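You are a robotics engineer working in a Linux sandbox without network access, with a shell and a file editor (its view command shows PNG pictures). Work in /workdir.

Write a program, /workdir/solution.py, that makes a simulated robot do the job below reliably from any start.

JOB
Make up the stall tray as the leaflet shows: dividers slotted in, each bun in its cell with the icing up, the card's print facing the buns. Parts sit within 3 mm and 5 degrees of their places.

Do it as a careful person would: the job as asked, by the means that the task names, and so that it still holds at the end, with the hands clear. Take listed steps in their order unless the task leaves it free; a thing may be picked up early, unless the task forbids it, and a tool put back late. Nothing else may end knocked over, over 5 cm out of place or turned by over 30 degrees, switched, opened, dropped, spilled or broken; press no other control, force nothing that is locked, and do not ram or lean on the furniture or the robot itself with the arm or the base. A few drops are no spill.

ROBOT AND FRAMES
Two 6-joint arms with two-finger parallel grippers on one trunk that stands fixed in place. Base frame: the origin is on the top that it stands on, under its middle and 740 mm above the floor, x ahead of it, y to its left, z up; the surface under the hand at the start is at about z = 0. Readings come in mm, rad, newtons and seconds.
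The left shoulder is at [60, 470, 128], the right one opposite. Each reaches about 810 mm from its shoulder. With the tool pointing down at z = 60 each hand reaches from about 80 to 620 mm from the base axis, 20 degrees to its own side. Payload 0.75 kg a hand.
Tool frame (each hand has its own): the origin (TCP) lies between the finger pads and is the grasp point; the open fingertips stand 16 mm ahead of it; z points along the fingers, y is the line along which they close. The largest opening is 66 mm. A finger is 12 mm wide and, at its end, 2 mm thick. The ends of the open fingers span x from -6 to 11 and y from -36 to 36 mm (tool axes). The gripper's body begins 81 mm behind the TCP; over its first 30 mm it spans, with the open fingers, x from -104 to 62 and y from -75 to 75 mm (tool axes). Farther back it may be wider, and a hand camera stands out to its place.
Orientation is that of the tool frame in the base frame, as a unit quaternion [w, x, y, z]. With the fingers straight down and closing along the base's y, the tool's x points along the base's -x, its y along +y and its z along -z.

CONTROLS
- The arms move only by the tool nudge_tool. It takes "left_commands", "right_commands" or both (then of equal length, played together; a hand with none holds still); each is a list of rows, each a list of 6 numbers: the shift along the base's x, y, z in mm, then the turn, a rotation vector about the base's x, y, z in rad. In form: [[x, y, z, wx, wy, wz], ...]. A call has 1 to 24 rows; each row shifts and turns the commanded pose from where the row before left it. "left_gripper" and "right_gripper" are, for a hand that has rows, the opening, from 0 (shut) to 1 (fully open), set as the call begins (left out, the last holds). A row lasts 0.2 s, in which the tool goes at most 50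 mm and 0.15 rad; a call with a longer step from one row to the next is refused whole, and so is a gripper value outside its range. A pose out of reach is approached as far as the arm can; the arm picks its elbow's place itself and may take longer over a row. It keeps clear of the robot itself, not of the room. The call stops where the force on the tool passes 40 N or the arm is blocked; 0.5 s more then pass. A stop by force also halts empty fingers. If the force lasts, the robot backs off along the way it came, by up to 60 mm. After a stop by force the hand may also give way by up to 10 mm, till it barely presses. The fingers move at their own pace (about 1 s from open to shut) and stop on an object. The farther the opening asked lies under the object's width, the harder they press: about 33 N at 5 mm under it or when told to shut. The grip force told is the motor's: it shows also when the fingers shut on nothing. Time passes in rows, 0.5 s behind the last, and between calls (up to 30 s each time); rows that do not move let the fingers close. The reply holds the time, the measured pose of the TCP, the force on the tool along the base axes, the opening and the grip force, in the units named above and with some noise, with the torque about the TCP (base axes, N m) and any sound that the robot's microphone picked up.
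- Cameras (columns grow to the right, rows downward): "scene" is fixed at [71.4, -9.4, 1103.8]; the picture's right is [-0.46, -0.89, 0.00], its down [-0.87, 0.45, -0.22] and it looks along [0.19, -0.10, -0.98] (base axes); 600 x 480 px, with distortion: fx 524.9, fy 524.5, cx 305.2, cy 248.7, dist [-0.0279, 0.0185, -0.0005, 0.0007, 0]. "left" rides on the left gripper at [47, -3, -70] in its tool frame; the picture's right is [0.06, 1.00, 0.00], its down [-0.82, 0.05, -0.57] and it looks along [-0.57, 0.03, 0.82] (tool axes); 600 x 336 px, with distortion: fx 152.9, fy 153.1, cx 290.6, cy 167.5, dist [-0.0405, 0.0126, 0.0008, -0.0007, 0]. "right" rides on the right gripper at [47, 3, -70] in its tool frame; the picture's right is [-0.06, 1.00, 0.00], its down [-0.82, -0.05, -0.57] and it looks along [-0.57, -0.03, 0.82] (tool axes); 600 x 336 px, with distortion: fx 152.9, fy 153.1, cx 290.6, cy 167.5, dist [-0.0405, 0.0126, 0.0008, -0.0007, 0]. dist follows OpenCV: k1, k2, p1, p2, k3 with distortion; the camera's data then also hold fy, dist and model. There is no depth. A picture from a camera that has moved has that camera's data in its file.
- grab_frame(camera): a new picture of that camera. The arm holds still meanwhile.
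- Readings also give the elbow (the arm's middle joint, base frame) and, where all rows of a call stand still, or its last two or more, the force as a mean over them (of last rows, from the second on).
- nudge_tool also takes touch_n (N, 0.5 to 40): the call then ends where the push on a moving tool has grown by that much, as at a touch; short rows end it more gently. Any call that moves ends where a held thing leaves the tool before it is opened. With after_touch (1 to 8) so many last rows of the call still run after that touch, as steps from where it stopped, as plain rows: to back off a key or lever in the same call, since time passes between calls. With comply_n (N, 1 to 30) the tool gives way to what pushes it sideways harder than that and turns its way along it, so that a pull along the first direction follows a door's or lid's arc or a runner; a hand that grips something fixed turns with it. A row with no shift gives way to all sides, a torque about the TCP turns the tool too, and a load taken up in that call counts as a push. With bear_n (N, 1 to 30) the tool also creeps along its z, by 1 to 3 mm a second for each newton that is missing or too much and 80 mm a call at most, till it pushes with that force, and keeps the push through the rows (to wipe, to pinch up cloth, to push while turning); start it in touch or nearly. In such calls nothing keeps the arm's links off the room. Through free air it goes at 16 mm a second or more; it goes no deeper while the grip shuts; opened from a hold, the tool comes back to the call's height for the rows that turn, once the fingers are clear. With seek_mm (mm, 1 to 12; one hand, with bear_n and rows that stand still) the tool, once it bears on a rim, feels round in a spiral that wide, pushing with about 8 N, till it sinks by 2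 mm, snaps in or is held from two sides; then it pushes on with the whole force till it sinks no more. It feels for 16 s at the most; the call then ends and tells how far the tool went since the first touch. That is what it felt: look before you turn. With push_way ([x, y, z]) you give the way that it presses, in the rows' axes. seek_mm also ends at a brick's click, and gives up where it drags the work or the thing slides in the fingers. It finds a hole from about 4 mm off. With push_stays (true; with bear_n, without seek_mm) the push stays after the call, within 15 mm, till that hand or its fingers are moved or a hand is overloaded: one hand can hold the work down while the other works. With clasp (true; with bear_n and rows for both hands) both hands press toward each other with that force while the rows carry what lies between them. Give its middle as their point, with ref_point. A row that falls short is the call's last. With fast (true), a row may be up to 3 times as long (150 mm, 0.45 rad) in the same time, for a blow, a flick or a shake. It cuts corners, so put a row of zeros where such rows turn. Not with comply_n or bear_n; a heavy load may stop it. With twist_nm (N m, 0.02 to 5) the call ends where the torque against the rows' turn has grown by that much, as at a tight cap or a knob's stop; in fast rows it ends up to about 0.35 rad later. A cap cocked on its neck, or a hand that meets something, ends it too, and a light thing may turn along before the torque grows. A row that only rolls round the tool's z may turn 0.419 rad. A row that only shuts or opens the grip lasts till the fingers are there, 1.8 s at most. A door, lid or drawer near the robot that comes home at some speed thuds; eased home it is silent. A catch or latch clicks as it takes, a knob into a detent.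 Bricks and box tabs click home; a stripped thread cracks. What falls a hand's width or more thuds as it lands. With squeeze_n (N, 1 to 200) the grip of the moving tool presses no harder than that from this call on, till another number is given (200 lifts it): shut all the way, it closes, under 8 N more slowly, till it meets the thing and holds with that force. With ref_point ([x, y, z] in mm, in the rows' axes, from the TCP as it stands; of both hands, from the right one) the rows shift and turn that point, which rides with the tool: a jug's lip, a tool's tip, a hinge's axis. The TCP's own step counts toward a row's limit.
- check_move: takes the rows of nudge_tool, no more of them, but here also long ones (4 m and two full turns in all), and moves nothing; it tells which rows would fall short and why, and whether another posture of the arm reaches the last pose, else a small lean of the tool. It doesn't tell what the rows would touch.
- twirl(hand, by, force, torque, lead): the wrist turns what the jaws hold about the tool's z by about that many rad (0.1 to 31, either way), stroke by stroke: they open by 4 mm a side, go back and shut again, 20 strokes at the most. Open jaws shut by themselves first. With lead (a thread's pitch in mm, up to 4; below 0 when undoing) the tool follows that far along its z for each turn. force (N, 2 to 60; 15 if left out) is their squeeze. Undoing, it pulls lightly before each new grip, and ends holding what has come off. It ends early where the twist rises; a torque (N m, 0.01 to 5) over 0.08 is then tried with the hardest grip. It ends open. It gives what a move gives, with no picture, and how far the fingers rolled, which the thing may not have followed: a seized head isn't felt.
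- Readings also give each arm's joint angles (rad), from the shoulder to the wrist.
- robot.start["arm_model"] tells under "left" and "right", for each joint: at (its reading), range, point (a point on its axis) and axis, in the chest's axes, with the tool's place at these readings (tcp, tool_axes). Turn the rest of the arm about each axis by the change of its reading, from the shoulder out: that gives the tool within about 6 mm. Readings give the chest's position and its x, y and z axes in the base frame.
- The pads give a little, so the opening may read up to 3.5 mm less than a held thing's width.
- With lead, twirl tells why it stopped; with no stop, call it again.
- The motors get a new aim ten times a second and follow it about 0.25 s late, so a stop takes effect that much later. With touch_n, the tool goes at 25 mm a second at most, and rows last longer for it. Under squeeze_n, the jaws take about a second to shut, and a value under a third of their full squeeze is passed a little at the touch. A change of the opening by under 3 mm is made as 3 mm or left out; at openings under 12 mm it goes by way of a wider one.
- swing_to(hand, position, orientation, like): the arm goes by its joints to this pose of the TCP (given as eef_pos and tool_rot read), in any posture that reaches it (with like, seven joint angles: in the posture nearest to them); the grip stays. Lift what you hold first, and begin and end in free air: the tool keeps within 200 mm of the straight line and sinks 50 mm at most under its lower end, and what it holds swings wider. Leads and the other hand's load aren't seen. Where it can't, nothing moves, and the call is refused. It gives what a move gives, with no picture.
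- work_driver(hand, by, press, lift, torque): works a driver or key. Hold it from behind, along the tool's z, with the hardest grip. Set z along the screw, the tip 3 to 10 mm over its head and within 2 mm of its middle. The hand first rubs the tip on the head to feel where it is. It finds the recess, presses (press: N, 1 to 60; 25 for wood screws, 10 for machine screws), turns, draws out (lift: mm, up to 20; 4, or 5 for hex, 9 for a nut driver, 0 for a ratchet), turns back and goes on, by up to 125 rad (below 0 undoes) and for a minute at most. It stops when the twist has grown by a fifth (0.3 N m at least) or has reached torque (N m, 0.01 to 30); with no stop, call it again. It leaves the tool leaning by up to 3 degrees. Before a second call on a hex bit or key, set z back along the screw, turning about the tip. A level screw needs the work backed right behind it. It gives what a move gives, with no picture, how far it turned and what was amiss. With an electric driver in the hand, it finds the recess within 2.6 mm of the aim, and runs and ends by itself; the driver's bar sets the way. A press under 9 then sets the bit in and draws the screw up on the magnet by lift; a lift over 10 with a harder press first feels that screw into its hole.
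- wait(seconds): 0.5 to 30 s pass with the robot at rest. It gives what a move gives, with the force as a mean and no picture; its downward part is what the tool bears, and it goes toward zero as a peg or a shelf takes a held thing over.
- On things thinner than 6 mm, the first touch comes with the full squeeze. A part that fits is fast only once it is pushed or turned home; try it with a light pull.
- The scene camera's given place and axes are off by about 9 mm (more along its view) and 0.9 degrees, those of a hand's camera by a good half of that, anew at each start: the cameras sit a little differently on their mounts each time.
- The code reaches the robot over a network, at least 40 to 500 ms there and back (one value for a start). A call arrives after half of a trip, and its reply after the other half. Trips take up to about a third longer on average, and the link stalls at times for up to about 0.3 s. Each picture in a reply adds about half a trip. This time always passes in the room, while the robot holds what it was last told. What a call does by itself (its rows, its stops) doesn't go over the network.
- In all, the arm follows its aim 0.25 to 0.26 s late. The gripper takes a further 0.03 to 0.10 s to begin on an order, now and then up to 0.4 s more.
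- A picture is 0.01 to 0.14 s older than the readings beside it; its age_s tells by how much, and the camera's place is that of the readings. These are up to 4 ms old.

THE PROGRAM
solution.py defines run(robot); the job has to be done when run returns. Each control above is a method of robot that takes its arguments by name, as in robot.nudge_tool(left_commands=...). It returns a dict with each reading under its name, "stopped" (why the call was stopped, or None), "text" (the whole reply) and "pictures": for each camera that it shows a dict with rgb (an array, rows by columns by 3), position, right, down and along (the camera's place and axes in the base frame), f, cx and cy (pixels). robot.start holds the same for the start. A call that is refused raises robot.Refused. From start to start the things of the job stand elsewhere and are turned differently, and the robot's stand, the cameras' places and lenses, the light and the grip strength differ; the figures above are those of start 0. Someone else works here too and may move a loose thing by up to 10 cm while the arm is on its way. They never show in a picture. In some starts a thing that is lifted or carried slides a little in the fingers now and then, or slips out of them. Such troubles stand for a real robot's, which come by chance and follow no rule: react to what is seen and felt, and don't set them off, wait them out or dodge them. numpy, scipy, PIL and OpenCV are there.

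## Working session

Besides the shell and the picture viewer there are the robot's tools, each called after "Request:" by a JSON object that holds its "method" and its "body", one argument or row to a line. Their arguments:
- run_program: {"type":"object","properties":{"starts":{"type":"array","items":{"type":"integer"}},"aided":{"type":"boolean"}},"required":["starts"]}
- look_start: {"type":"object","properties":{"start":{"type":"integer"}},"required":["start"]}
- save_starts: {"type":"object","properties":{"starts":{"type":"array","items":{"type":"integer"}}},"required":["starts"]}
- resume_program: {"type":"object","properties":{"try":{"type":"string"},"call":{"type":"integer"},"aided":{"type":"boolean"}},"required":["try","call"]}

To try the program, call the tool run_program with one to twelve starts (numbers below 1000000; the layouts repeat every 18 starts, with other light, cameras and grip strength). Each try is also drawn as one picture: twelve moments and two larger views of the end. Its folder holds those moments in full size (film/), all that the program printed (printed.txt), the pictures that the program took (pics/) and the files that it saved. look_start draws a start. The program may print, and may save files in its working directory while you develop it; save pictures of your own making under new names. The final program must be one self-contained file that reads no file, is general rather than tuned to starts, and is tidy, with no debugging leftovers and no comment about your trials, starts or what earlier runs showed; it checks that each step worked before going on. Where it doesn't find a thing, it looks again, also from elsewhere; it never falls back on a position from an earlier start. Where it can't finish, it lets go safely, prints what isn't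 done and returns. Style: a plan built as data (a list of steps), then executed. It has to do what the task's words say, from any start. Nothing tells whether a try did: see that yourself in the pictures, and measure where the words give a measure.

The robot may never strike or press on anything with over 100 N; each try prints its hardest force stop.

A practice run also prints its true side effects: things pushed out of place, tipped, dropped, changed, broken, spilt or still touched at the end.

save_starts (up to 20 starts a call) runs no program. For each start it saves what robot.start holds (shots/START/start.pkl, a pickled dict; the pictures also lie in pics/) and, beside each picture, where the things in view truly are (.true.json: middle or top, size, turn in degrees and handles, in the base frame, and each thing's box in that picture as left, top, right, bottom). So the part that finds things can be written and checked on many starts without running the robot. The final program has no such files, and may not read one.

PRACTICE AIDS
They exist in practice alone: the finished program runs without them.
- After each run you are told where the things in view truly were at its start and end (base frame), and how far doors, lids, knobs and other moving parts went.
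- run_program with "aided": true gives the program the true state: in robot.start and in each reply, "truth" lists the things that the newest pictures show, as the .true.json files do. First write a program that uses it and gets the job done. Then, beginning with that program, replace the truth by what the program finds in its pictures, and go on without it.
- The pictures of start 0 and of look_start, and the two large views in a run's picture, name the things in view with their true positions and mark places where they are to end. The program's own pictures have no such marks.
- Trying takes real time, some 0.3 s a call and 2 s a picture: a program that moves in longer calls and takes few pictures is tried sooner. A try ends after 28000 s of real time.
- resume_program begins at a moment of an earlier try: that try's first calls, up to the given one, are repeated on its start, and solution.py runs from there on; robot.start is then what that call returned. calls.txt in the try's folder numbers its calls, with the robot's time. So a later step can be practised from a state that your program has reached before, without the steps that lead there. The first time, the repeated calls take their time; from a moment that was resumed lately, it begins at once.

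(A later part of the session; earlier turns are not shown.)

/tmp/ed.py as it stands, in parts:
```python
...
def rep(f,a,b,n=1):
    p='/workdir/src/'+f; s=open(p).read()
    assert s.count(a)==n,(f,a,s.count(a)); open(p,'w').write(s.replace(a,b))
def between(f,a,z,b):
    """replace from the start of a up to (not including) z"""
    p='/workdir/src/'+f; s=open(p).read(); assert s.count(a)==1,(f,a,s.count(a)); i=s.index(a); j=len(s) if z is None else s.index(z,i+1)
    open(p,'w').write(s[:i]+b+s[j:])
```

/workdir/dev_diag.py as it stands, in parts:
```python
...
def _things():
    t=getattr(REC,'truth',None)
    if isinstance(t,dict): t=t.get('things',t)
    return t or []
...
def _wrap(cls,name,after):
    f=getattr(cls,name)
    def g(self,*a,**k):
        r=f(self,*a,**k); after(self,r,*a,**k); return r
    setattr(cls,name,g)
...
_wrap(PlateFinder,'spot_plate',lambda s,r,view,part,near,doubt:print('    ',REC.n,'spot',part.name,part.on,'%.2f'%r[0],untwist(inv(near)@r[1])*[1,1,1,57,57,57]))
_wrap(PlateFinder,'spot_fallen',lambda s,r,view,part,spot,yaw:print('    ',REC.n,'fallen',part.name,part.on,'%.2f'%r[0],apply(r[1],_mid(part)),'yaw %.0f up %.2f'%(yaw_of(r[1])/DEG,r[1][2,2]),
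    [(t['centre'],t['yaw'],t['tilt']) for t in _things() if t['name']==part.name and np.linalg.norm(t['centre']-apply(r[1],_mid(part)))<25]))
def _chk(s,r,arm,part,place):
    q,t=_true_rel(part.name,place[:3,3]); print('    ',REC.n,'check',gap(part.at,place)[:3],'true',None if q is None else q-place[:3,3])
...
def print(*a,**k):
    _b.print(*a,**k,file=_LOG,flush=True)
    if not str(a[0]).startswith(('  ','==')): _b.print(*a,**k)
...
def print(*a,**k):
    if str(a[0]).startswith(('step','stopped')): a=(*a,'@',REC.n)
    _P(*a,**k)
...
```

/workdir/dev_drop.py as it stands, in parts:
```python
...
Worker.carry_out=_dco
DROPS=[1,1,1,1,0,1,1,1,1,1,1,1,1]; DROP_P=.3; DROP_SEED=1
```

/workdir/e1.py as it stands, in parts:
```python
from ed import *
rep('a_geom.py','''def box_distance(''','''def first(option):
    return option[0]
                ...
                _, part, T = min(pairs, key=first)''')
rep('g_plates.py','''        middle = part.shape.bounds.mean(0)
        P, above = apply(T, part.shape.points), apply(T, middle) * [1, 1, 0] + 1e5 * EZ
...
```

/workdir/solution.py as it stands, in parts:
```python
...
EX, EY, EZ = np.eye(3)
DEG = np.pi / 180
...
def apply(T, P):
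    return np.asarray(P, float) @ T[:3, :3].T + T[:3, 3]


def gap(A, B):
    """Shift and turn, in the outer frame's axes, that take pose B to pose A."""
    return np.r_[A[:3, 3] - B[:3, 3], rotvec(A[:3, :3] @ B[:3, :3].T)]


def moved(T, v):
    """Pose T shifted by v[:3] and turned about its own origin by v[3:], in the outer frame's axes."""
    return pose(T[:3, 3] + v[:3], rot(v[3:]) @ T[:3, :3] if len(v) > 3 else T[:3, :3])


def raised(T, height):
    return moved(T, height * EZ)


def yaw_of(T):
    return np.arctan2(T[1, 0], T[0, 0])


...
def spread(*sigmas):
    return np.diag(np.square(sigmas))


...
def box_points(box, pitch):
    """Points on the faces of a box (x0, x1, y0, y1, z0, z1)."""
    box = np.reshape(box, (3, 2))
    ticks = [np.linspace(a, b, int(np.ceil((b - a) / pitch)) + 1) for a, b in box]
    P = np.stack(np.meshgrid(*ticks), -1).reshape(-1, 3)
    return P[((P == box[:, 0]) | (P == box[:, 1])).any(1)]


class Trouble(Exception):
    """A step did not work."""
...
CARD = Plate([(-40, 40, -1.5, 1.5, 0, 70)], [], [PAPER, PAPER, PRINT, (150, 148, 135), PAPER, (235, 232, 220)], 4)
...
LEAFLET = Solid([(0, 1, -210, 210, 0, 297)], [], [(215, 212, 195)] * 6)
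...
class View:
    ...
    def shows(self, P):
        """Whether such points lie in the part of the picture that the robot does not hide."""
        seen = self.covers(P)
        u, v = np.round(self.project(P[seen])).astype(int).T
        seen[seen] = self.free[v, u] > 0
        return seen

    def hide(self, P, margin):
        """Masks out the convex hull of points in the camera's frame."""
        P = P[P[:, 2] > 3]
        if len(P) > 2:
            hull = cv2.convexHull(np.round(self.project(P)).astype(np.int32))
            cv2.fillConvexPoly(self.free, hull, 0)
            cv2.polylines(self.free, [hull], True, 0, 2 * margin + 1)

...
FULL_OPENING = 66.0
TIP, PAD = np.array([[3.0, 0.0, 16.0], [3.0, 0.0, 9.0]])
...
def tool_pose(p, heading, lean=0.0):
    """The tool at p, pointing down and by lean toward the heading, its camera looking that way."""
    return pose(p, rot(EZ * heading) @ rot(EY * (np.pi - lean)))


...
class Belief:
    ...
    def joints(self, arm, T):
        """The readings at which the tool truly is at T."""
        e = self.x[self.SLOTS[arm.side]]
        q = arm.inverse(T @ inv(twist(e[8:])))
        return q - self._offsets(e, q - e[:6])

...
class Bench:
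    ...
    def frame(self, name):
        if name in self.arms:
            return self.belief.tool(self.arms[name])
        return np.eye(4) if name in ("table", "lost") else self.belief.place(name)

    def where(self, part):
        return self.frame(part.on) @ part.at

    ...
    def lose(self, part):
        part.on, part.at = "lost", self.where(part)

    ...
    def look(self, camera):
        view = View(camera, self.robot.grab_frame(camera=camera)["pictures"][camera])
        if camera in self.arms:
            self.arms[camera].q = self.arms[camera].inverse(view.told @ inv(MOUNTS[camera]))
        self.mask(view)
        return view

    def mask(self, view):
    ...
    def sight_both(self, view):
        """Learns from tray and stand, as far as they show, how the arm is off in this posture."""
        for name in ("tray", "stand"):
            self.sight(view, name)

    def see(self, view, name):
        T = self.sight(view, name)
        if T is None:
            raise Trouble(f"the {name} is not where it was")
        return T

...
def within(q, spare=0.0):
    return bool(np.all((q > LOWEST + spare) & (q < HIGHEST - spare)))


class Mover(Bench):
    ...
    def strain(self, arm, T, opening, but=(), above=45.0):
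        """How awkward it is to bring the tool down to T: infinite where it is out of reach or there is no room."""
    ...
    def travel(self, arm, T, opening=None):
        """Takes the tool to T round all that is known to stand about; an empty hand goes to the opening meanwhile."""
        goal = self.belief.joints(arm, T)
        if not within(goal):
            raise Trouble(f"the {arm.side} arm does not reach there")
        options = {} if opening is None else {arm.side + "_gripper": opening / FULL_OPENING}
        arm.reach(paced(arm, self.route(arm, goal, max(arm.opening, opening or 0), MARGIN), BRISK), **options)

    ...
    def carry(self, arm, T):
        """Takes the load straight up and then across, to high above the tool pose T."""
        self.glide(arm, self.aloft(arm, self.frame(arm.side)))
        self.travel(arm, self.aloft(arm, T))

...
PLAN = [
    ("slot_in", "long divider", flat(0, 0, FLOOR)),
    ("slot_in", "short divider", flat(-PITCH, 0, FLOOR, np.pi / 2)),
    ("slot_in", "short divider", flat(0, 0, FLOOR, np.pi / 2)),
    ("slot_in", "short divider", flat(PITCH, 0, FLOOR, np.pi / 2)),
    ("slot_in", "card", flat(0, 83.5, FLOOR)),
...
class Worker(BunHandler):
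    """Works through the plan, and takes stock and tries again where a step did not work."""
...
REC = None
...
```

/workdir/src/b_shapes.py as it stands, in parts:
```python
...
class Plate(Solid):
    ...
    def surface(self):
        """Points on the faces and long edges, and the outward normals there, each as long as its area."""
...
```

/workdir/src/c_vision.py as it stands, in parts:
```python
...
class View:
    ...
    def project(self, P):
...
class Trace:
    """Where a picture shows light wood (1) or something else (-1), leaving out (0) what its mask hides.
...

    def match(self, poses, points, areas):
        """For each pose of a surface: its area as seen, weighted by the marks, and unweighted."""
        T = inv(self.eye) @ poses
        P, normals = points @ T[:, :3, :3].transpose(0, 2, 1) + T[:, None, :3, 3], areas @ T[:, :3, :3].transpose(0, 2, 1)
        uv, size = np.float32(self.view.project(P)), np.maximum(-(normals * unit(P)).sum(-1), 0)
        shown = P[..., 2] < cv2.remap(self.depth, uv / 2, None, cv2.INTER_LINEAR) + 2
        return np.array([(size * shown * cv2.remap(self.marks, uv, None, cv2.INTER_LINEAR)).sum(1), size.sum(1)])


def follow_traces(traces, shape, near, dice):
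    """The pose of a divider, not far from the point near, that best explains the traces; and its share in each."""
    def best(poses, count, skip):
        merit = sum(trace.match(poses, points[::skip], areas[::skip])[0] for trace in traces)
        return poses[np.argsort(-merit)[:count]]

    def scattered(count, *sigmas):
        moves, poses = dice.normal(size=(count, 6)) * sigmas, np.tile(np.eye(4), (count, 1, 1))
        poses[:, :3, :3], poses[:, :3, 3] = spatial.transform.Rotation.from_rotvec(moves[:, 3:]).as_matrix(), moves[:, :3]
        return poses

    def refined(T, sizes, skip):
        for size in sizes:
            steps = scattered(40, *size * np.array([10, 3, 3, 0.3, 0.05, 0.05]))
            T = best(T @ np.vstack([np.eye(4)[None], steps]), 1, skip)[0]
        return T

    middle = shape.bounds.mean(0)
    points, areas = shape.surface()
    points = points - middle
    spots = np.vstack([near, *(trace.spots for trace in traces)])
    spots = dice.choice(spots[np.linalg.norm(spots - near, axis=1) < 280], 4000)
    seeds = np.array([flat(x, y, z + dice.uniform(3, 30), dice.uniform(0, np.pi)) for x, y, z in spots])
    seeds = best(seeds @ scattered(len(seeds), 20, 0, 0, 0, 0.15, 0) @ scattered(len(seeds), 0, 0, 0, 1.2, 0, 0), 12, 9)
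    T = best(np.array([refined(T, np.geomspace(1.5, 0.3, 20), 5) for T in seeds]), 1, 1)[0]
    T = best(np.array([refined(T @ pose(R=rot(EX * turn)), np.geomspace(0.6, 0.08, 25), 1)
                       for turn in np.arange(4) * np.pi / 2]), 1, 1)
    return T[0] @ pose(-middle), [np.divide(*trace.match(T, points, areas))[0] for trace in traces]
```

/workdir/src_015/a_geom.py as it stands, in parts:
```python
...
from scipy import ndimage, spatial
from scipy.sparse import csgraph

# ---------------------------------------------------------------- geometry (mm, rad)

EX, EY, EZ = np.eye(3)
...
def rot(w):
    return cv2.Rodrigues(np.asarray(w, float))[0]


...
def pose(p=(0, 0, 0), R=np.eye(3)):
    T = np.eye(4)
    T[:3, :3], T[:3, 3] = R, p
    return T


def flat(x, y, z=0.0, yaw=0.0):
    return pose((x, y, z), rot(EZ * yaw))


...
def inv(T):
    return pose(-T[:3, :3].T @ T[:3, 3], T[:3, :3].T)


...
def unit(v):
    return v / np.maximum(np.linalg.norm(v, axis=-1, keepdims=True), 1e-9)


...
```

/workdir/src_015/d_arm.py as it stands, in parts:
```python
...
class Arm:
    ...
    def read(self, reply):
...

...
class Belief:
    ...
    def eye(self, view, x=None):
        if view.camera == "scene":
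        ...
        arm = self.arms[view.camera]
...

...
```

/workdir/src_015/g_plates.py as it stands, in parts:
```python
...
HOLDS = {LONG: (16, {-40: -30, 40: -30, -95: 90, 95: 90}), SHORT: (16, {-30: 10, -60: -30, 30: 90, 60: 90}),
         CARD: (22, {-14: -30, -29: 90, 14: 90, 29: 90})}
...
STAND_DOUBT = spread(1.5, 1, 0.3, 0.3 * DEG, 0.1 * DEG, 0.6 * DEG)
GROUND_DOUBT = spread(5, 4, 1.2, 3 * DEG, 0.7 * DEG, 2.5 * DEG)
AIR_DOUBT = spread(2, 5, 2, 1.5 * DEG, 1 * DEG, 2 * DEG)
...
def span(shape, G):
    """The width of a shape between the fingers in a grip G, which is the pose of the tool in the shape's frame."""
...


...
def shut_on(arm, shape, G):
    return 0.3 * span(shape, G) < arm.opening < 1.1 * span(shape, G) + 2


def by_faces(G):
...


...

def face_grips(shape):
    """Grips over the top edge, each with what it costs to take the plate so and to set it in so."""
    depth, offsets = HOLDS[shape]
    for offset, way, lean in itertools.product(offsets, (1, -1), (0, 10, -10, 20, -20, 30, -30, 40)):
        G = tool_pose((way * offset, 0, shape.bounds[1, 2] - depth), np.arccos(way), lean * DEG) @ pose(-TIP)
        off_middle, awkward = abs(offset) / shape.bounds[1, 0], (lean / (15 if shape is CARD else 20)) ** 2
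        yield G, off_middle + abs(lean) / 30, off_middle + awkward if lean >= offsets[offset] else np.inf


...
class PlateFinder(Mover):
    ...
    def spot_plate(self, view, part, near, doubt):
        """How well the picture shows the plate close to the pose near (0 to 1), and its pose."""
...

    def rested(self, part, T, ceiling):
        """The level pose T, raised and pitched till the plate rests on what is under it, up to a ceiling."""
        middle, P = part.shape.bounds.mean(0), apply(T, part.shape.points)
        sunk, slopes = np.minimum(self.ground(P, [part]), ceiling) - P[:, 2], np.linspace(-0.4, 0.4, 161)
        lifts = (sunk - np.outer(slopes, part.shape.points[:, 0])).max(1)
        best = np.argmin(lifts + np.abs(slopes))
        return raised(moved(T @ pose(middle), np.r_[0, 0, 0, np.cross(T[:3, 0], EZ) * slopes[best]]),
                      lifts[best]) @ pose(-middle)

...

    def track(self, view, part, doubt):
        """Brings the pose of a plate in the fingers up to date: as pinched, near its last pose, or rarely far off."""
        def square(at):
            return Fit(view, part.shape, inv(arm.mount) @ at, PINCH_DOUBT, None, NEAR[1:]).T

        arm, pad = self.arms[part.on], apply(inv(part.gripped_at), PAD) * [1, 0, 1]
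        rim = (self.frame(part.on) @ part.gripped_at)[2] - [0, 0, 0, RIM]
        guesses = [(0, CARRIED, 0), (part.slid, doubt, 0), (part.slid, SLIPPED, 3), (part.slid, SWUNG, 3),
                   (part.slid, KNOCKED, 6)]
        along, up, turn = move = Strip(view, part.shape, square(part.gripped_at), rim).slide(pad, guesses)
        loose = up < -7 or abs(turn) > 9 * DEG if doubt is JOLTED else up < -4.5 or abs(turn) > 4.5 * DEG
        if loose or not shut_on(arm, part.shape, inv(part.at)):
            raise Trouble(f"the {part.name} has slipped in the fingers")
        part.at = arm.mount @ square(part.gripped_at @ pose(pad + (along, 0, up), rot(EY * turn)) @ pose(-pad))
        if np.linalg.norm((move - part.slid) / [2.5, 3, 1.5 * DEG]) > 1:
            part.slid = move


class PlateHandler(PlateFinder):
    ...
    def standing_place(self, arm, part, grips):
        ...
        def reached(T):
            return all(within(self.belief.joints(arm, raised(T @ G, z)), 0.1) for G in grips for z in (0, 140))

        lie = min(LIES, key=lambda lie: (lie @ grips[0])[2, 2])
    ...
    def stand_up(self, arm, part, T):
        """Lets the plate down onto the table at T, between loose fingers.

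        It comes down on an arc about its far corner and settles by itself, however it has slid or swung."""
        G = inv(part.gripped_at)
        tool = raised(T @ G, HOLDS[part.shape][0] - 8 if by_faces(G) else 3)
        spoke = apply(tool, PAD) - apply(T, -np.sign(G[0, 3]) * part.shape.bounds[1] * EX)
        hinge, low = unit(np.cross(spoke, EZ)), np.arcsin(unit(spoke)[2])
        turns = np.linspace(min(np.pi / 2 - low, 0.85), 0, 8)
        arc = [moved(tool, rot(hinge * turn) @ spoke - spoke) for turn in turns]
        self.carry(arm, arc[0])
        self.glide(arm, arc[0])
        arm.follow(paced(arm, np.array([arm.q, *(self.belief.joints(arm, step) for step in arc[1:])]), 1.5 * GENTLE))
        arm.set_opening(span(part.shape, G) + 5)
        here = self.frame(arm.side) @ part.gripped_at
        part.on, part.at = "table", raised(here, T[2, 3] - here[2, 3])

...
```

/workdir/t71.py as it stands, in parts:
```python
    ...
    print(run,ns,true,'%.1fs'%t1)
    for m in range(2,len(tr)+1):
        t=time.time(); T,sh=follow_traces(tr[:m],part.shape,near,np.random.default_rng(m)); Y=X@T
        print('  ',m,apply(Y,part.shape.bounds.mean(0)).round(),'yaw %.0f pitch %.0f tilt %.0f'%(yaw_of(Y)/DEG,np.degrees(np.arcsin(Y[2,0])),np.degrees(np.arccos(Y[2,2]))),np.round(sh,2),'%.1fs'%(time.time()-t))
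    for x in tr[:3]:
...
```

```bash
cd /workdir && cat ed.py lib.py && cat > e2.py <<'EOF'
from ed import *
s=open('src/c_vision.py').read()
i=s.index('    def match(self, poses, points, areas):')
s=s[:i]+'''    def match(self, poses, points, areas):
        """For each pose of a surface: its area as seen, weighted by the marks, and unweighted."""
        T = inv(self.eye) @ poses
        turns = T[:, :3, :3].transpose(0, 2, 1)
        P = points @ turns + T[:, None, :3, 3]
        uv, size = np.float32(self.view.project(P)), np.maximum(-((areas @ turns) * unit(P)).sum(-1), 0)
        shown = P[..., 2] < cv2.remap(self.depth, uv / 2, None, cv2.INTER_LINEAR) + 2
        return np.array([(size * shown * cv2.remap(self.marks, uv, None, cv2.INTER_LINEAR)).sum(1), size.sum(1)])


def follow_traces(traces, shape, near, reach, dice):
    """The pose of a divider, in reach of the point near, that best explains the traces; and its share in each."""
    def best(poses, count, skip):
        merit = sum(trace.match(poses, points[::skip], areas[::skip])[0] for trace in traces) * skip / len(traces)
        sunk = np.maximum(-(poses[:, 2, :3] @ points.T).min(1) - poses[:, 2, 3], 0)
        return poses[np.argsort(sunk * shape.bounds[1, 0] - merit)[:count]]

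    def scattered(count, *sigmas):
        moves, poses = dice.normal(size=(count, 6)) * sigmas, np.tile(np.eye(4), (count, 1, 1))
        poses[:, :3, 3], poses[:, :3, :3] = moves[:, :3], Rotation.from_rotvec(moves[:, 3:]).as_matrix()
        return poses

    def refined(T, sizes, skip):
        for size in sizes:
            steps = scattered(40, *size * np.array([10, 3, 3, 0.3, 0.05, 0.05]))
            T = best(T @ np.vstack([np.eye(4)[None], steps]), 1, skip)[0]
        return T

    middle, (points, areas) = shape.bounds.mean(0), shape.surface()
    points, spots = points - middle, np.vstack([near, *(trace.spots for trace in traces)])
    spots = dice.choice(spots[np.linalg.norm(spots - near, axis=1) < reach], 4000)
    seeds = np.array([flat(x, y, z + dice.uniform(3, 30), dice.uniform(0, np.pi)) for x, y, z in spots])
    seeds = seeds @ scattered(len(seeds), 20, 0, 0, 0, 0.15, 0) @ scattered(len(seeds), 0, 0, 0, 1.2, 0, 0)
    T = best(np.array([refined(T, np.geomspace(1.5, 0.3, 20), 5) for T in best(seeds, 12, 9)]), 1, 1)[0]
    T = best(np.array([refined(T @ pose(R=rot(EX * turn)), np.geomspace(0.6, 0.08, 25), 1)
                       for turn in np.arange(4) * np.pi / 2]), 1, 1)
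    return T[0] @ pose(-middle), [np.divide(*trace.match(T, points, areas))[0] for trace in traces]
'''
open('src/c_vision.py','w').write(s)
rep('a_geom.py','from scipy.sparse import csgraph\n','from scipy.sparse import csgraph\nfrom scipy.spatial.transform import Rotation\n')
EOF
python3 e2.py && tail -n 5 src/c_vision.py && python3 - <<'EOF'
import re
s=open('/workdir/t71.py').read()
s=s.replace("for m in range(2,len(tr)+1):","for a,m in [(1,2)]+[(0,m) for m in range(2,len(tr)+1)]:").replace("follow_traces(tr[:m],part.shape,near,np","follow_traces(tr[a:m],part.shape,near,280,np").replace("print('  ',m,","print('  ',a,m,")
open('/workdir/t71.py','w').write(s)
EOF
./build.sh && python3 t71.py 0 1 2 3 4 5 6 7
```

```text
import sys
def rep(f,a,b,n=1):
    p='/workdir/src/'+f; s=open(p).read()
    assert s.count(a)==n,(f,a,s.count(a)); open(p,'w').write(s.replace(a,b))
def between(f,a,z,b):
    """replace from the start of a up to (not including) z"""
    p='/workdir/src/'+f; s=open(p).read(); assert s.count(a)==1,(f,a,s.count(a)); i=s.index(a); j=len(s) if z is None else s.index(z,i+1)
    open(p,'w').write(s[:i]+b+s[j:])
import os; os.environ["OMP_NUM_THREADS"]=os.environ["OPENBLAS_NUM_THREADS"]="1"
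import glob,pickle,json,time,sys
for f in sorted(glob.glob('/workdir/src/*.py')): exec(compile(open(f).read(),f,'exec'))
from mont import mont
np.set_printoptions(precision=2,suppress=True,linewidth=190)
def start(i): return pickle.load(open(f'/workdir/shots/{i}/start.pkl','rb'))
def truth(i): return json.load(open(f'/workdir/shots/{i}/pics/000_scene.true.json'))['things']
class Dummy:
    def __init__(s,st): s.start=st
def draw(view,fits,s=2,gain=1.3,mask=True):
    im=np.clip(view.image[...,::-1]*gain,0,255)
    if mask: im[view.free==0]=im[view.free==0]*.7+[50,0,0]
    im=cv2.resize(im.astype(np.uint8),None,fx=s,fy=s,interpolation=cv2.INTER_CUBIC)
    for f in fits:
        if len(f.points)==0: continue
        uv=(view.project(apply(f.T,f.points))+.5)*s-.5
        for p,w in zip(uv,f.found): cv2.circle(im,(int(p[0]*8),int(p[1]*8)),6,(0,int(255*w),int(255*(1-w))),-1,cv2.LINE_AA,3)
    return im
def load(run):
    d=sorted(glob.glob(f'/workdir/runs/{run}'))[-1]; f=open(d+'/log.pkl','rb'); L=[]
    while True:
        try: m,k,r=pickle.load(f)
        except (EOFError,pickle.UnpicklingError): return L
        for p in r['pictures'].values(): p['rgb']=cv2.imdecode(np.frombuffer(p['rgb'],np.uint8),1)
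        L.append((m,k,r))
class Replay:
    def __init__(s,L): s.L=L; s.start=L[0][2]; s.i=0; s.Refused=type('Refused',(Exception,),{})
    def __getattr__(s,m):
        def call(**k):
            s.i+=1
            if s.i>=len(s.L): raise SystemExit('log ended')
            if s.L[s.i][0]!=m: raise SystemExit(f'diverged at {s.i}: {m} vs {s.L[s.i][0]}')
            return s.L[s.i][2]
        return call
def views(L,b):
    """steps through a log, keeping the bench's arms up"""
    for n,(m,k,r) in enumerate(L):
        if 'time' in r:
            for a in b.arms.values(): a.read(r)
        if m=='grab_frame':
            b.robot=type('R',(),{'grab_frame':staticmethod(lambda camera:r)}); yield n,b.look(k['camera'])
def restore(L,S,n,cls=None):
    """a worker in the state it had at picture n, and that picture"""
    b=(cls or Worker)(Dummy(L[0][2])); s=S[n]; b.belief.x,b.belief.P,b.found,b.leaflets=s['x'].copy(),s['P'].copy(),set(s['found']),list(s['leaflets'])
    for k,a in b.arms.items(): a.q,a.opening,a.mount=s['arms'][k]
    for p,(_,on,at,doubt) in zip(b.parts,s['parts']): p.on,p.at,p.gripped_at=on,at,doubt
    for p,(home,slid) in zip(b.parts,s.get('more',())): p.home,p.slid=home,slid
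    if 'charted' in s:
        b.charted=np.unpackbits(s['charted'])[:b.charted.size].reshape(b.charted.shape)>0
        b.to_clutter=ndimage.distance_transform_edt(~ndimage.binary_opening(~b.charted,np.ones((5,5))))*TopView.STEP
    v=View(s['cam'],L[n][2]['pictures'][s['cam']]); b.mask(v); return b,v
def snaps(run):
    if os.path.exists(f'/workdir/runs/{run}/snap.pkl'): return pickle.load(open(f'/workdir/runs/{run}/snap.pkl','rb'))
    f=open(f'/workdir/runs/{run}/snaps.pkl','rb'); S={}
    while True:
        try: n,s=pickle.load(f); S[n]=s
        except (EOFError,pickle.UnpicklingError): return S
cv2.setNumThreads(1)
def bunset(f):
    C=pickle.load(open(f,'rb'))
    for c in C:
        v=View(c['cam'],dict(c['pic'],rgb=cv2.imdecode(c['pic']['rgb'],1))); v.free=np.unpackbits(c['free']).reshape(v.free.shape); c['v']=v
        c['others']=[(globals()[s],T) for s,T in c['others']]
    return C
    seeds = seeds @ scattered(len(seeds), 20, 0, 0, 0, 0.15, 0) @ scattered(len(seeds), 0, 0, 0, 1.2, 0, 0)
    T = best(np.array([refined(T, np.geomspace(1.5, 0.3, 20), 5) for T in best(seeds, 12, 9)]), 1, 1)[0]
    T = best(np.array([refined(T @ pose(R=rot(EX * turn)), np.geomspace(0.6, 0.08, 25), 1)
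                       for turn in np.arange(4) * np.pi / 2]), 1, 1)
    return T[0] @ pose(-middle), [np.divide(*trace.match(T, points, areas))[0] for trace in traces]
2088 solution.py
015_start0 [57, 59, 61] [([325.0, 40.0, 31.0], 36.0, 90)] 4.6s
   1 2 [329.  39.  25.] yaw 42 pitch 11 tilt 39 [0.69] 0.3s
   0 2 [324.  38.  27.] yaw 35 pitch 3 tilt 68 [0.82 0.64] 0.6s
   0 3 [325.  38.  27.] yaw 36 pitch 3 tilt 64 [0.82 0.65 0.72] 0.9s
015_start17 [31, 33] [([377.0, 13.0, 17.0], 91.0, 0)] 2.2s
   1 2 [380.   7.  13.] yaw 90 pitch -2 tilt 124 [0.84] 0.6s
   0 2 [380.   8.  13.] yaw 90 pitch -2 tilt 126 [0.82 0.87] 1.1s
015_start17 [97, 99, 101] [([327.0, 308.0, 17.0], -2.0, 0), ([326.0, 276.0, 16.0], 1.0, 90)] 2.9s
   1 2 [324. 275.  13.] yaw -178 pitch -3 tilt 95 [0.98] 0.3s
   0 2 [324. 276.  13.] yaw 2 pitch 3 tilt 93 [0.97 0.97] 0.6s
   0 3 [324. 276.  13.] yaw -178 pitch -3 tilt 88 [0.97 0.97 0.99] 0.9s
015_start17 [219, 221, 223, 225] [([336.0, 328.0, 17.0], 0.0, 0), ([337.0, 254.0, 16.0], -4.0, 90)] 3.8s
   1 2 [337. 254.  14.] yaw 177 pitch -4 tilt 97 [0.99] 0.4s
   0 2 [330. 262.  29.] yaw 175 pitch 1 tilt 107 [0.96 0.94] 0.6s
   0 3 [335. 259.  22.] yaw 176 pitch -0 tilt 109 [0.89 0.97 0.95] 0.9s
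   0 4 [336. 257.  15.] yaw 176 pitch -2 tilt 111 [0.8  0.97 0.96 0.98] 1.2s
015_start1 [165, 167, 169, 171] [([277.0, 40.0, 36.0], -101.0, 31)] 3.5s
   1 2 [283.  34.  21.] yaw 76 pitch -13 tilt 98 [0.81] 0.3s
   0 2 [278.  41.  32.] yaw 79 pitch -1 tilt 99 [0.81 0.8 ] 0.6s
   0 3 [278.  42.  35.] yaw 77 pitch -6 tilt 122 [0.8  0.79 0.84] 0.9s
   0 4 [279.  40.  29.] yaw 78 pitch -4 tilt 60 [0.8  0.8  0.83 0.66] 1.2s
015_start2 [29, 31] [([341.0, 38.0, 29.0], 83.0, 5)] 2.1s
   1 2 [349.  13.   4.] yaw 80 pitch -0 tilt 89 [0.8] 0.6s
   0 2 [346.  34.  17.] yaw 82 pitch 4 tilt 62 [0.88 0.73] 1.1s
015_start2 [98, 100] [([320.0, 85.0, 30.0], 2.0, 8)] 2.0s
   1 2 [326.  77.  15.] yaw 3 pitch 7 tilt 66 [0.79] 0.3s
   0 2 [327.  82.  23.] yaw -1 pitch 2 tilt 77 [0.5  0.74] 0.6s
015_start2 [152, 154, 156, 158] [([319.0, 302.0, 17.0], 3.0, 0), ([312.0, 248.0, 16.0], -33.0, 90)] 4.2s
   1 2 [310. 248.  13.] yaw 149 pitch -3 tilt 86 [0.97] 0.4s
   0 2 [310. 248.  12.] yaw 149 pitch -3 tilt 87 [-0.    0.96] 0.6s
   0 3 [311. 248.  12.] yaw 148 pitch -2 tilt 98 [-0.    0.97  0.98] 0.9s
   0 4 [310. 248.  13.] yaw 148 pitch -3 tilt 89 [-0.    0.97  0.97  0.95] 1.3s
```

```bash
cd /workdir && cat > e2.py <<'EOF'
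from ed import *
between('g_plates.py','    def rested(self, part, T, ceiling):','    def track(self, view, part, doubt):','''    def trace(self, view):
        """The light wood in a picture that no known part accounts for."""
        eye, bodies = self.belief.eye(view), self.bodies(self.arms)
        for shape, T in [(LEAFLET, T) for T in self.leaflets] + bodies[len(self.found):]:
            view.hide(apply(inv(eye) @ T, box_points(shape.bounds.T, 30)), 1)
        trace = Trace(view, eye, bodies[:len(self.found)])
        self.mask(view)
        return trace

    def look_across(self, view, shape, T, side):
        """A close picture of a divider at T from one side, with the camera that took the view."""
        def cost(tool):
            shown = view.shows(apply(inv(tool @ arm.mount) @ T, shape.points[::9])).mean()
            return 12 * (1 - shown) + self.strain(arm, tool, FULL_OPENING, above=0) if shown > 0.5 else np.inf

        arm, level = self.arms[view.camera], flat(*apply(T, shape.bounds.mean(0)), yaw_of(T))
        tools = [tool_pose(apply(level, (x, side * 85, 150)), heading * DEG, lean * DEG) @ pose(-arm.mount[:3, 3])
                 for x in (-60, 0, 60) for heading in range(0, 360, 30) for lean in (-20, 0, 20)]
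        tool = min(tools, key=cost)
        if cost(tool) < np.inf:
            self.travel(arm, tool, FULL_OPENING)
        close = self.look(arm.side)
        self.sight_both(close)
        return close

    def find_dropped_plate(self, view, part):
        """Looks for a lost plate where it was taken from; for a divider also round about, and then from both sides."""
        (carrier, at), shape = part.home, part.shape
        score, T = self.spot_plate(view, part, self.frame(carrier) @ at, STAND_DOUBT)
        if score > 0.6 and np.linalg.norm(gap(T, self.belief.eye(view))[:2]) < 260:
            part.on, part.at = carrier, inv(self.frame(carrier)) @ T
        elif shape is not CARD:
            traces, middle = [self.trace(view)], shape.bounds.mean(0)
            T, shares = follow_traces(traces, shape, part.at[:3, 3] * [1, 1, 0], 350, self.dice)
            if shares[0] > 0.45:
                traces += [self.trace(self.look_across(view, shape, T, side)) for side in (1, -1)]
                T, shares = follow_traces(traces, shape, apply(T, middle), shape.bounds[1, 0] + 30, self.dice)
                if np.mean(shares[1:]) > 0.5:
                    part.on, part.at = "table", T @ pose(middle, rot(EX * np.pi * (T[2, 2] < -0.6))) @ pose(-middle)

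    def find_plate(self, view, part, doubt):
        """Brings the pose of a plate that is to be grasped up to date, and gives it."""
        carrier, before = self.see(view, part.on) if part.on in self.found else self.frame(part.on), self.where(part)
        score, T = self.spot_plate(view, part, carrier @ part.at, GROUND_DOUBT if part.on == "table" else doubt)
        seen = score > (0.3 if part.on in self.arms else 0.4)
        if seen:
            part.at = inv(carrier) @ T
        elif part.on not in self.arms:
            self.lose(part)
        if not seen or np.linalg.norm(gap(T, before) / [40, 40, 40, 0.4, 0.4, 0.4]) > 1:
            raise Trouble(f"the {part.name} is not where it was")
        return T

''')
rep('g_plates.py','GROUND_DOUBT = spread(5, 4, 1.2, 3 * DEG, 0.7 * DEG, 2.5 * DEG)','GROUND_DOUBT = spread(3, 2, 2, 3 * DEG, 1.5 * DEG, 1.5 * DEG)')
rep('g_plates.py','    return 0.3 * span(shape, G) < arm.opening < 1.1 * span(shape, G) + 2','    width = span(shape, G)\n    return max(0.3 * width, 0.8 * width - 4) < arm.opening < 1.1 * width + 2')
rep('g_plates.py','''def face_grips(shape):''','''def descent(shape, T, G):
    """Tool poses that let a plate in the grip G down to T, on an arc about its far corner."""
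    tool = raised(T @ G, HOLDS[shape][0] - 8 if by_faces(G) else 3)
    spoke = apply(tool, PAD) - apply(T, -np.sign(G[0, 3]) * shape.bounds[1] * EX)
    hinge, low = unit(np.cross(spoke, EZ)), np.arcsin(unit(spoke)[2])
    return [moved(tool, rot(hinge * turn) @ spoke - spoke) for turn in np.linspace(min(np.pi / 2 - low, 0.85), 0, 8)]


def face_grips(shape):''')
rep('g_plates.py','''            return all(within(self.belief.joints(arm, raised(T @ G, z)), 0.1) for G in grips for z in (0, 140))
''','''            tools = [raised(T @ G, z) for G in grips for z in (0, 140)]
            return (all(within(self.belief.joints(arm, tool), 0.1) for tool in tools)
                    and within(self.belief.joints(arm, descent(part.shape, T, grips[0])[0]), 0.05))
''')
between('g_plates.py','''        """Lets the plate down onto the table at T, between loose fingers.
''','        self.carry(arm, arc[0])','''        """Lets the plate down onto the table at T, where it settles between loose fingers, however it has swung."""
        G = inv(part.gripped_at)
        arc = descent(part.shape, T, G)
''')
EOF
python3 e2.py && python3 - <<'EOF'
s=open('/workdir/dev_diag.py').read()
i=s.index("_wrap(PlateFinder,'spot_fallen'"); j=s.index("def _chk")
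s=s[:i]+'''_ft=follow_traces
def follow_traces(traces,shape,near,reach,dice):
    T,sh=_ft(traces,shape,near,reach,dice); m=apply(T,shape.bounds.mean(0))
    print('    ',REC.n,'traced',m,'yaw %.0f pitch %.0f tilt %.0f'%(yaw_of(T)/DEG,np.degrees(np.arcsin(T[2,0])),np.degrees(np.arccos(T[2,2]))),np.round(sh,2),
      [(t['centre'],t['yaw'],t['tilt']) for t in _things() if 'divider' in t['name'] and 'stand' not in t['name'] and np.linalg.norm(t['centre']-m)<30]); return T,sh
'''+s[j:]
open('/workdir/dev_diag.py','w').write(s)
s=open('/workdir/dev_drop.py').read()
s=s.replace("DROPS=[1,1,1,1,0,1,1,1,1,1,1,1,1]; DROP_P=.3; DROP_SEED=1","DROPS=[1,1,1,1,0,1,1,1,1,1,1,1,1]; DROP_P=.3; DROP_SEED=1; del PLAN[4:]; Worker.review=lambda s:0")
open('/workdir/dev_drop.py','w').write(s)
EOF
./build.sh && python3 names.py; awk 'length>120' solution.py; ./build.sh dev dev_diag.py dev_drop.py
```

```text
2090 solution.py
unused local i _merge
unused local half surface
unused local height surface
unused local section surface
unused local beside __init__
unused local refined follow_traces
unused local inner finger_points
unused local outer finger_points
unused local when paced
unused local carriers bodies
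unused local kind genexpr
unused local back others
unused local spot search
unused local name find_buns
unused local outward route
unused local hinge descent
unused local level look_across
unused local cost look_aslant
unused local lie standing_place
unused local reach standing_place
unused local here standing_place
unused local name choose
unused local whole review
unused globals {'BUN_HOLD'}
self attrs undefined set()
unused defs set()
2225 solution.py
```

Request:
{"method": "run_program", "body": {
  "starts": [18,19,20,35],
  "aided": true
}}

```text
start 18: the program ran to its end; ended at 368 s after 123 calls; force stops 0; side effects: none; picture: runs/016_start18/film.png
truly, at the start (base frame, mm): wooden stall tray middle [308.0, 5.0, 14.0], turned -4.0 degrees; long divider middle [413.0, 321.0, 17.0], turned 6.0 degrees; short divider middle [347.0, 274.0, 17.0], turned 6.0 degrees; short divider middle [351.0, 234.0, 17.0], turned 6.0 degrees; short divider middle [355.0, 194.0, 17.0], turned 6.0 degrees; stall card middle [510.0, 250.0, 41.0], turned 6.0 degrees; strawberry bun middle [320.0, -454.0, 19.0], turned -5.0 degrees; vanilla bun middle [328.0, -542.0, 19.0], turned 99.0 degrees; pandan bun middle [106.0, -192.0, 19.0], turned -151.0 degrees; chocolate bun middle [482.0, -165.0, 19.0], turned -102.0 degrees; pandan bun middle [395.0, -303.0, 19.0], turned -165.0 degrees; chocolate bun middle [270.0, -321.0, 19.0], turned 11.0 degrees; strawberry bun middle [331.0, -171.0, 19.0], turned -109.0 degrees; vanilla bun middle [521.0, -341.0, 19.0], turned -104.0 degrees; divider stand middle [419.0, 261.0, 12.0], turned -84.0 degrees; leaflet middle [639.0, -80.0, 133.0], turned -90.0 degrees
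truly, at the end (base frame, mm): wooden stall tray middle [308.0, 5.0, 14.0], turned -4.0 degrees; long divider middle [309.0, 10.0, 31.0], turned 174.0 degrees; short divider middle [347.0, 274.0, 17.0], turned 6.0 degrees; short divider middle [351.0, 234.0, 17.0], turned 6.0 degrees; short divider middle [355.0, 194.0, 17.0], turned 6.0 degrees; stall card middle [510.0, 250.0, 41.0], turned 6.0 degrees; strawberry bun middle [320.0, -454.0, 19.0], turned -5.0 degrees; vanilla bun middle [328.0, -542.0, 19.0], turned 99.0 degrees; pandan bun middle [106.0, -192.0, 19.0], turned -151.0 degrees; chocolate bun middle [482.0, -165.0, 19.0], turned -102.0 degrees; pandan bun middle [395.0, -303.0, 19.0], turned -165.0 degrees; chocolate bun middle [270.0, -321.0, 19.0], turned 11.0 degrees; strawberry bun middle [331.0, -171.0, 19.0], turned -109.0 degrees; vanilla bun middle [521.0, -341.0, 19.0], turned -104.0 degrees; rod guide middle [300.0, 470.0, 8.0], turned -90.0 degrees; thumb nut middle [235.0, 555.0, 11.0], turned -90.0 degrees
DROP 27 long divider from [317.   0.  63.] tray [ 2. -1. 63.] stand [-135. -254.   63.] -> ([309.0, 10.0, 31.0], 174.0, 90) open 0.0
step 1: let go on purpose @ 27
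step 1: the long divider is not where it was @ 42
step 1: the long divider is not where it was @ 57
step 1: the long divider is not where it was @ 70
step 1: the long divider is not where it was @ 85
step 1: the long divider is not where it was @ 100
step 1: the long divider is not where it was @ 115
GAVE UP step 1 did not work
JUDGE False lo19.2/90 sh226.1 sh202.6 sh203.5
stopped: step 1 did not work @ 120
JUDGE False lo19.2/90 sh226.1 sh202.6 sh203.5
not done: long divider (step 1), short divider (step 2), short divider (step 3), short divider (step 4)
calls 123 robot time 367.8 real 408 cpu 81

start 19: the program ran to its end; ended at 334 s after 107 calls; force stops 0; side effects: none; picture: runs/016_start19/film.png
truly, at the start (base frame, mm): wooden stall tray middle [355.0, 31.0, 14.0], turned 179.0 degrees; long divider middle [301.0, 312.0, 17.0], turned -10.0 degrees; short divider middle [225.0, 285.0, 17.0], turned -10.0 degrees; short divider middle [217.0, 246.0, 17.0], turned -10.0 degrees; short divider middle [210.0, 207.0, 17.0], turned -10.0 degrees; stall card middle [375.0, 218.0, 41.0], turned -10.0 degrees; strawberry bun middle [530.0, -394.0, 19.0], turned 35.0 degrees; vanilla bun middle [208.0, -442.0, 19.0], turned 59.0 degrees; pandan bun middle [391.0, -255.0, 19.0], turned 22.0 degrees; chocolate bun middle [142.0, -205.0, 19.0], turned -80.0 degrees; pandan bun middle [261.0, -228.0, 19.0], turned -125.0 degrees; chocolate bun middle [336.0, -476.0, 19.0], turned -106.0 degrees; strawberry bun middle [357.0, -162.0, 19.0], turned 101.0 degrees; vanilla bun middle [481.0, -301.0, 19.0], turned 95.0 degrees; divider stand middle [290.0, 253.0, 12.0], turned -100.0 degrees; leaflet middle [638.0, -32.0, 133.0], turned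 -89.0 degrees
truly, at the end (base frame, mm): wooden stall tray middle [355.0, 31.0, 14.0], turned 179.0 degrees; long divider middle [348.0, 19.0, 20.0], turned -4.0 degrees; short divider middle [225.0, 286.0, 17.0], turned -10.0 degrees; short divider middle [218.0, 246.0, 17.0], turned -10.0 degrees; short divider middle [210.0, 207.0, 17.0], turned -10.0 degrees; stall card middle [375.0, 218.0, 41.0], turned -10.0 degrees; strawberry bun middle [530.0, -394.0, 19.0], turned 35.0 degrees; vanilla bun middle [208.0, -442.0, 19.0], turned 59.0 degrees; pandan bun middle [391.0, -255.0, 19.0], turned 22.0 degrees; chocolate bun middle [142.0, -205.0, 19.0], turned -80.0 degrees; pandan bun middle [261.0, -228.0, 19.0], turned -125.0 degrees; chocolate bun middle [336.0, -476.0, 19.0], turned -106.0 degrees; strawberry bun middle [357.0, -162.0, 19.0], turned 101.0 degrees; vanilla bun middle [481.0, -301.0, 19.0], turned 95.0 degrees; rod guide middle [300.0, 470.0, 8.0], turned -90.0 degrees; thumb nut middle [235.0, 555.0, 11.0], turned -90.0 degrees
step 1: the long divider has slipped in the fingers @ 23
DROP 29 long divider from [354.  41.  97.] tray [ 0. -1. 97.] stand [ 102. -198.   97.] -> ([348.0, 19.0, 20.0], -4.0, 90) open 0.0
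step 1: let go on purpose @ 29
step 1: the long divider is not where it was @ 41
step 1: the long divider is not where it was @ 55
step 1: the long divider is not where it was @ 69
step 1: the long divider is not where it was @ 84
step 1: the long divider is not where it was @ 98
GAVE UP step 1 did not work
JUDGE False lo21.4/90 sh275.3 sh222.0 sh182.1
stopped: step 1 did not work @ 104
JUDGE False lo21.4/90 sh275.3 sh222.0 sh182.1
not done: long divider (step 1), short divider (step 2), short divider (step 3), short divider (step 4)
calls 107 robot time 332.7 real 356 cpu 61

start 20: the program ran to its end; ended at 327 s after 118 calls; force stops 0; side effects: none; picture: runs/016_start20/film.png
truly, at the start (base frame, mm): wooden stall tray middle [330.0, 16.0, 14.0], turned -89.0 degrees; long divider middle [386.0, 347.0, 17.0], turned 3.0 degrees; short divider middle [319.0, 303.0, 17.0], turned 3.0 degrees; short divider middle [321.0, 263.0, 17.0], turned 3.0 degrees; short divider middle [323.0, 223.0, 17.0], turned 3.0 degrees; stall card middle [481.0, 272.0, 41.0], turned 3.0 degrees; strawberry bun middle [528.0, -371.0, 19.0], turned -138.0 degrees; vanilla bun middle [129.0, -38.0, 19.0], turned 132.0 degrees; pandan bun middle [243.0, -257.0, 19.0], turned 97.0 degrees; chocolate bun middle [385.0, -307.0, 19.0], turned 173.0 degrees; pandan bun middle [324.0, -415.0, 19.0], turned -66.0 degrees; chocolate bun middle [195.0, -384.0, 19.0], turned 77.0 degrees; strawberry bun middle [381.0, -221.0, 19.0], turned -154.0 degrees; vanilla bun middle [56.0, -170.0, 19.0], turned -135.0 degrees; leaflet middle [562.0, -45.0, 133.0], turned -89.0 degrees; divider stand middle [390.0, 287.0, 12.0], turned -87.0 degrees
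truly, at the end (base frame, mm): wooden stall tray middle [330.0, 16.0, 14.0], turned -89.0 degrees; long divider middle [388.0, 167.0, 31.0], turned 41.0 degrees; short divider middle [319.0, 303.0, 17.0], turned 3.0 degrees; short divider middle [321.0, 263.0, 17.0], turned 3.0 degrees; short divider middle [323.0, 223.0, 17.0], turned 3.0 degrees; stall card middle [481.0, 272.0, 41.0], turned 3.0 degrees; strawberry bun middle [528.0, -371.0, 19.0], turned -138.0 degrees; vanilla bun middle [129.0, -38.0, 19.0], turned 132.0 degrees; pandan bun middle [243.0, -257.0, 19.0], turned 97.0 degrees; chocolate bun middle [385.0, -307.0, 19.0], turned 173.0 degrees; pandan bun middle [324.0, -415.0, 19.0], turned -66.0 degrees; chocolate bun middle [195.0, -384.0, 19.0], turned 77.0 degrees; strawberry bun middle [381.0, -221.0, 19.0], turned -154.0 degrees; vanilla bun middle [56.0, -170.0, 19.0], turned -135.0 degrees; piston middle [325.0, 525.0, 44.0], turned -90.0 degrees; rod guide middle [250.0, 520.0, 8.0], turned -90.0 degrees
DROP 24 long divider from [374. 168. 168.] tray [-150.   59.  168.] stand [ -18. -119.  168.] -> ([388.0, 167.0, 31.0], 41.0, 90) open 0.0
step 1: let go on purpose @ 24
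step 1: the long divider is not where it was @ 38
step 1: the long divider is not where it was @ 51
step 1: the long divider is not where it was @ 66
step 1: the long divider is not where it was @ 80
step 1: the long divider is not where it was @ 95
step 1: the long divider is not where it was @ 110
GAVE UP step 1 did not work
JUDGE False lo165.5/90 sh135.2 sh207.1 sh279.1
stopped: step 1 did not work @ 115
JUDGE False lo165.5/90 sh135.2 sh207.1 sh279.1
not done: long divider (step 1), short divider (step 2), short divider (step 3), short divider (step 4)
calls 118 robot time 326.8 real 368 cpu 77

start 35: the program ran to its end; ended at 448 s after 196 calls; force stops 0; side effects: none; picture: runs/016_start35/film.png
truly, at the start (base frame, mm): wooden stall tray middle [385.0, 13.0, 14.0], turned -89.0 degrees; long divider middle [400.0, 386.0, 17.0], turned -2.0 degrees; short divider middle [329.0, 348.0, 17.0], turned -2.0 degrees; short divider middle [327.0, 308.0, 17.0], turned -2.0 degrees; short divider middle [326.0, 268.0, 17.0], turned -2.0 degrees; stall card middle [487.0, 303.0, 41.0], turned -2.0 degrees; strawberry bun middle [267.0, -337.0, 19.0], turned -30.0 degrees; vanilla bun middle [470.0, -334.0, 19.0], turned -83.0 degrees; pandan bun middle [472.0, -201.0, 19.0], turned 116.0 degrees; chocolate bun middle [365.0, -358.0, 19.0], turned 81.0 degrees; pandan bun middle [570.0, -373.0, 19.0], turned -37.0 degrees; chocolate bun middle [419.0, -472.0, 19.0], turned -105.0 degrees; strawberry bun middle [389.0, -207.0, 19.0], turned 173.0 degrees; vanilla bun middle [252.0, -464.0, 19.0], turned -2.0 degrees; leaflet middle [629.0, -59.0, 133.0], turned -88.0 degrees; divider stand middle [398.0, 326.0, 12.0], turned -92.0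 degrees
truly, at the end (base frame, mm): wooden stall tray middle [386.0, 11.0, 14.0], turned -89.0 degrees; long divider middle [378.0, 11.0, 17.0], turned 91.0 degrees; short divider middle [379.0, -61.0, 17.0], turned 1.0 degrees; short divider middle [378.0, 11.0, 17.0], turned -179.0 degrees; short divider middle [377.0, 83.0, 17.0], turned 1.0 degrees; stall card middle [487.0, 302.0, 41.0], turned -2.0 degrees; strawberry bun middle [267.0, -337.0, 19.0], turned -30.0 degrees; vanilla bun middle [470.0, -334.0, 19.0], turned -83.0 degrees; pandan bun middle [472.0, -201.0, 19.0], turned 116.0 degrees; chocolate bun middle [365.0, -358.0, 19.0], turned 81.0 degrees; pandan bun middle [570.0, -373.0, 19.0], turned -37.0 degrees; chocolate bun middle [419.0, -472.0, 19.0], turned -105.0 degrees; strawberry bun middle [389.0, -207.0, 19.0], turned 173.0 degrees; vanilla bun middle [252.0, -464.0, 19.0], turned -2.0 degrees; rod guide middle [300.0, 520.0, 8.0], turned -90.0 degrees; piston middle [375.0, 525.0, 44.0], turned -90.0 degrees
DROP 26 long divider from [381.   7.  85.] tray [ 3. -2. 85.] stand [ -12. -317.   85.] -> ([377.0, 8.0, 28.0], 91.0, 4) open 0.0
step 1: let go on purpose @ 26
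DROP 112 short divider from [333. 304.  38.] tray [-295.  -48.   38.] stand [-70. -21.  38.] -> ([327.0, 307.0, 17.0], -2.0, 0) open 0.0
step 3: let go on purpose @ 112
DROP 160 short divider from [335. 344.  21.] tray [-334.  -45.   21.] stand [-69.  20.  21.] -> ([330.0, 346.0, 17.0], -2.0, 1) open 3.9
step 4: let go on purpose @ 160
JUDGE True lo0.1 sh0.3 sh0.1 sh0.3
the tray is made up
calls 196 robot time 447.6 real 575 cpu 59
```

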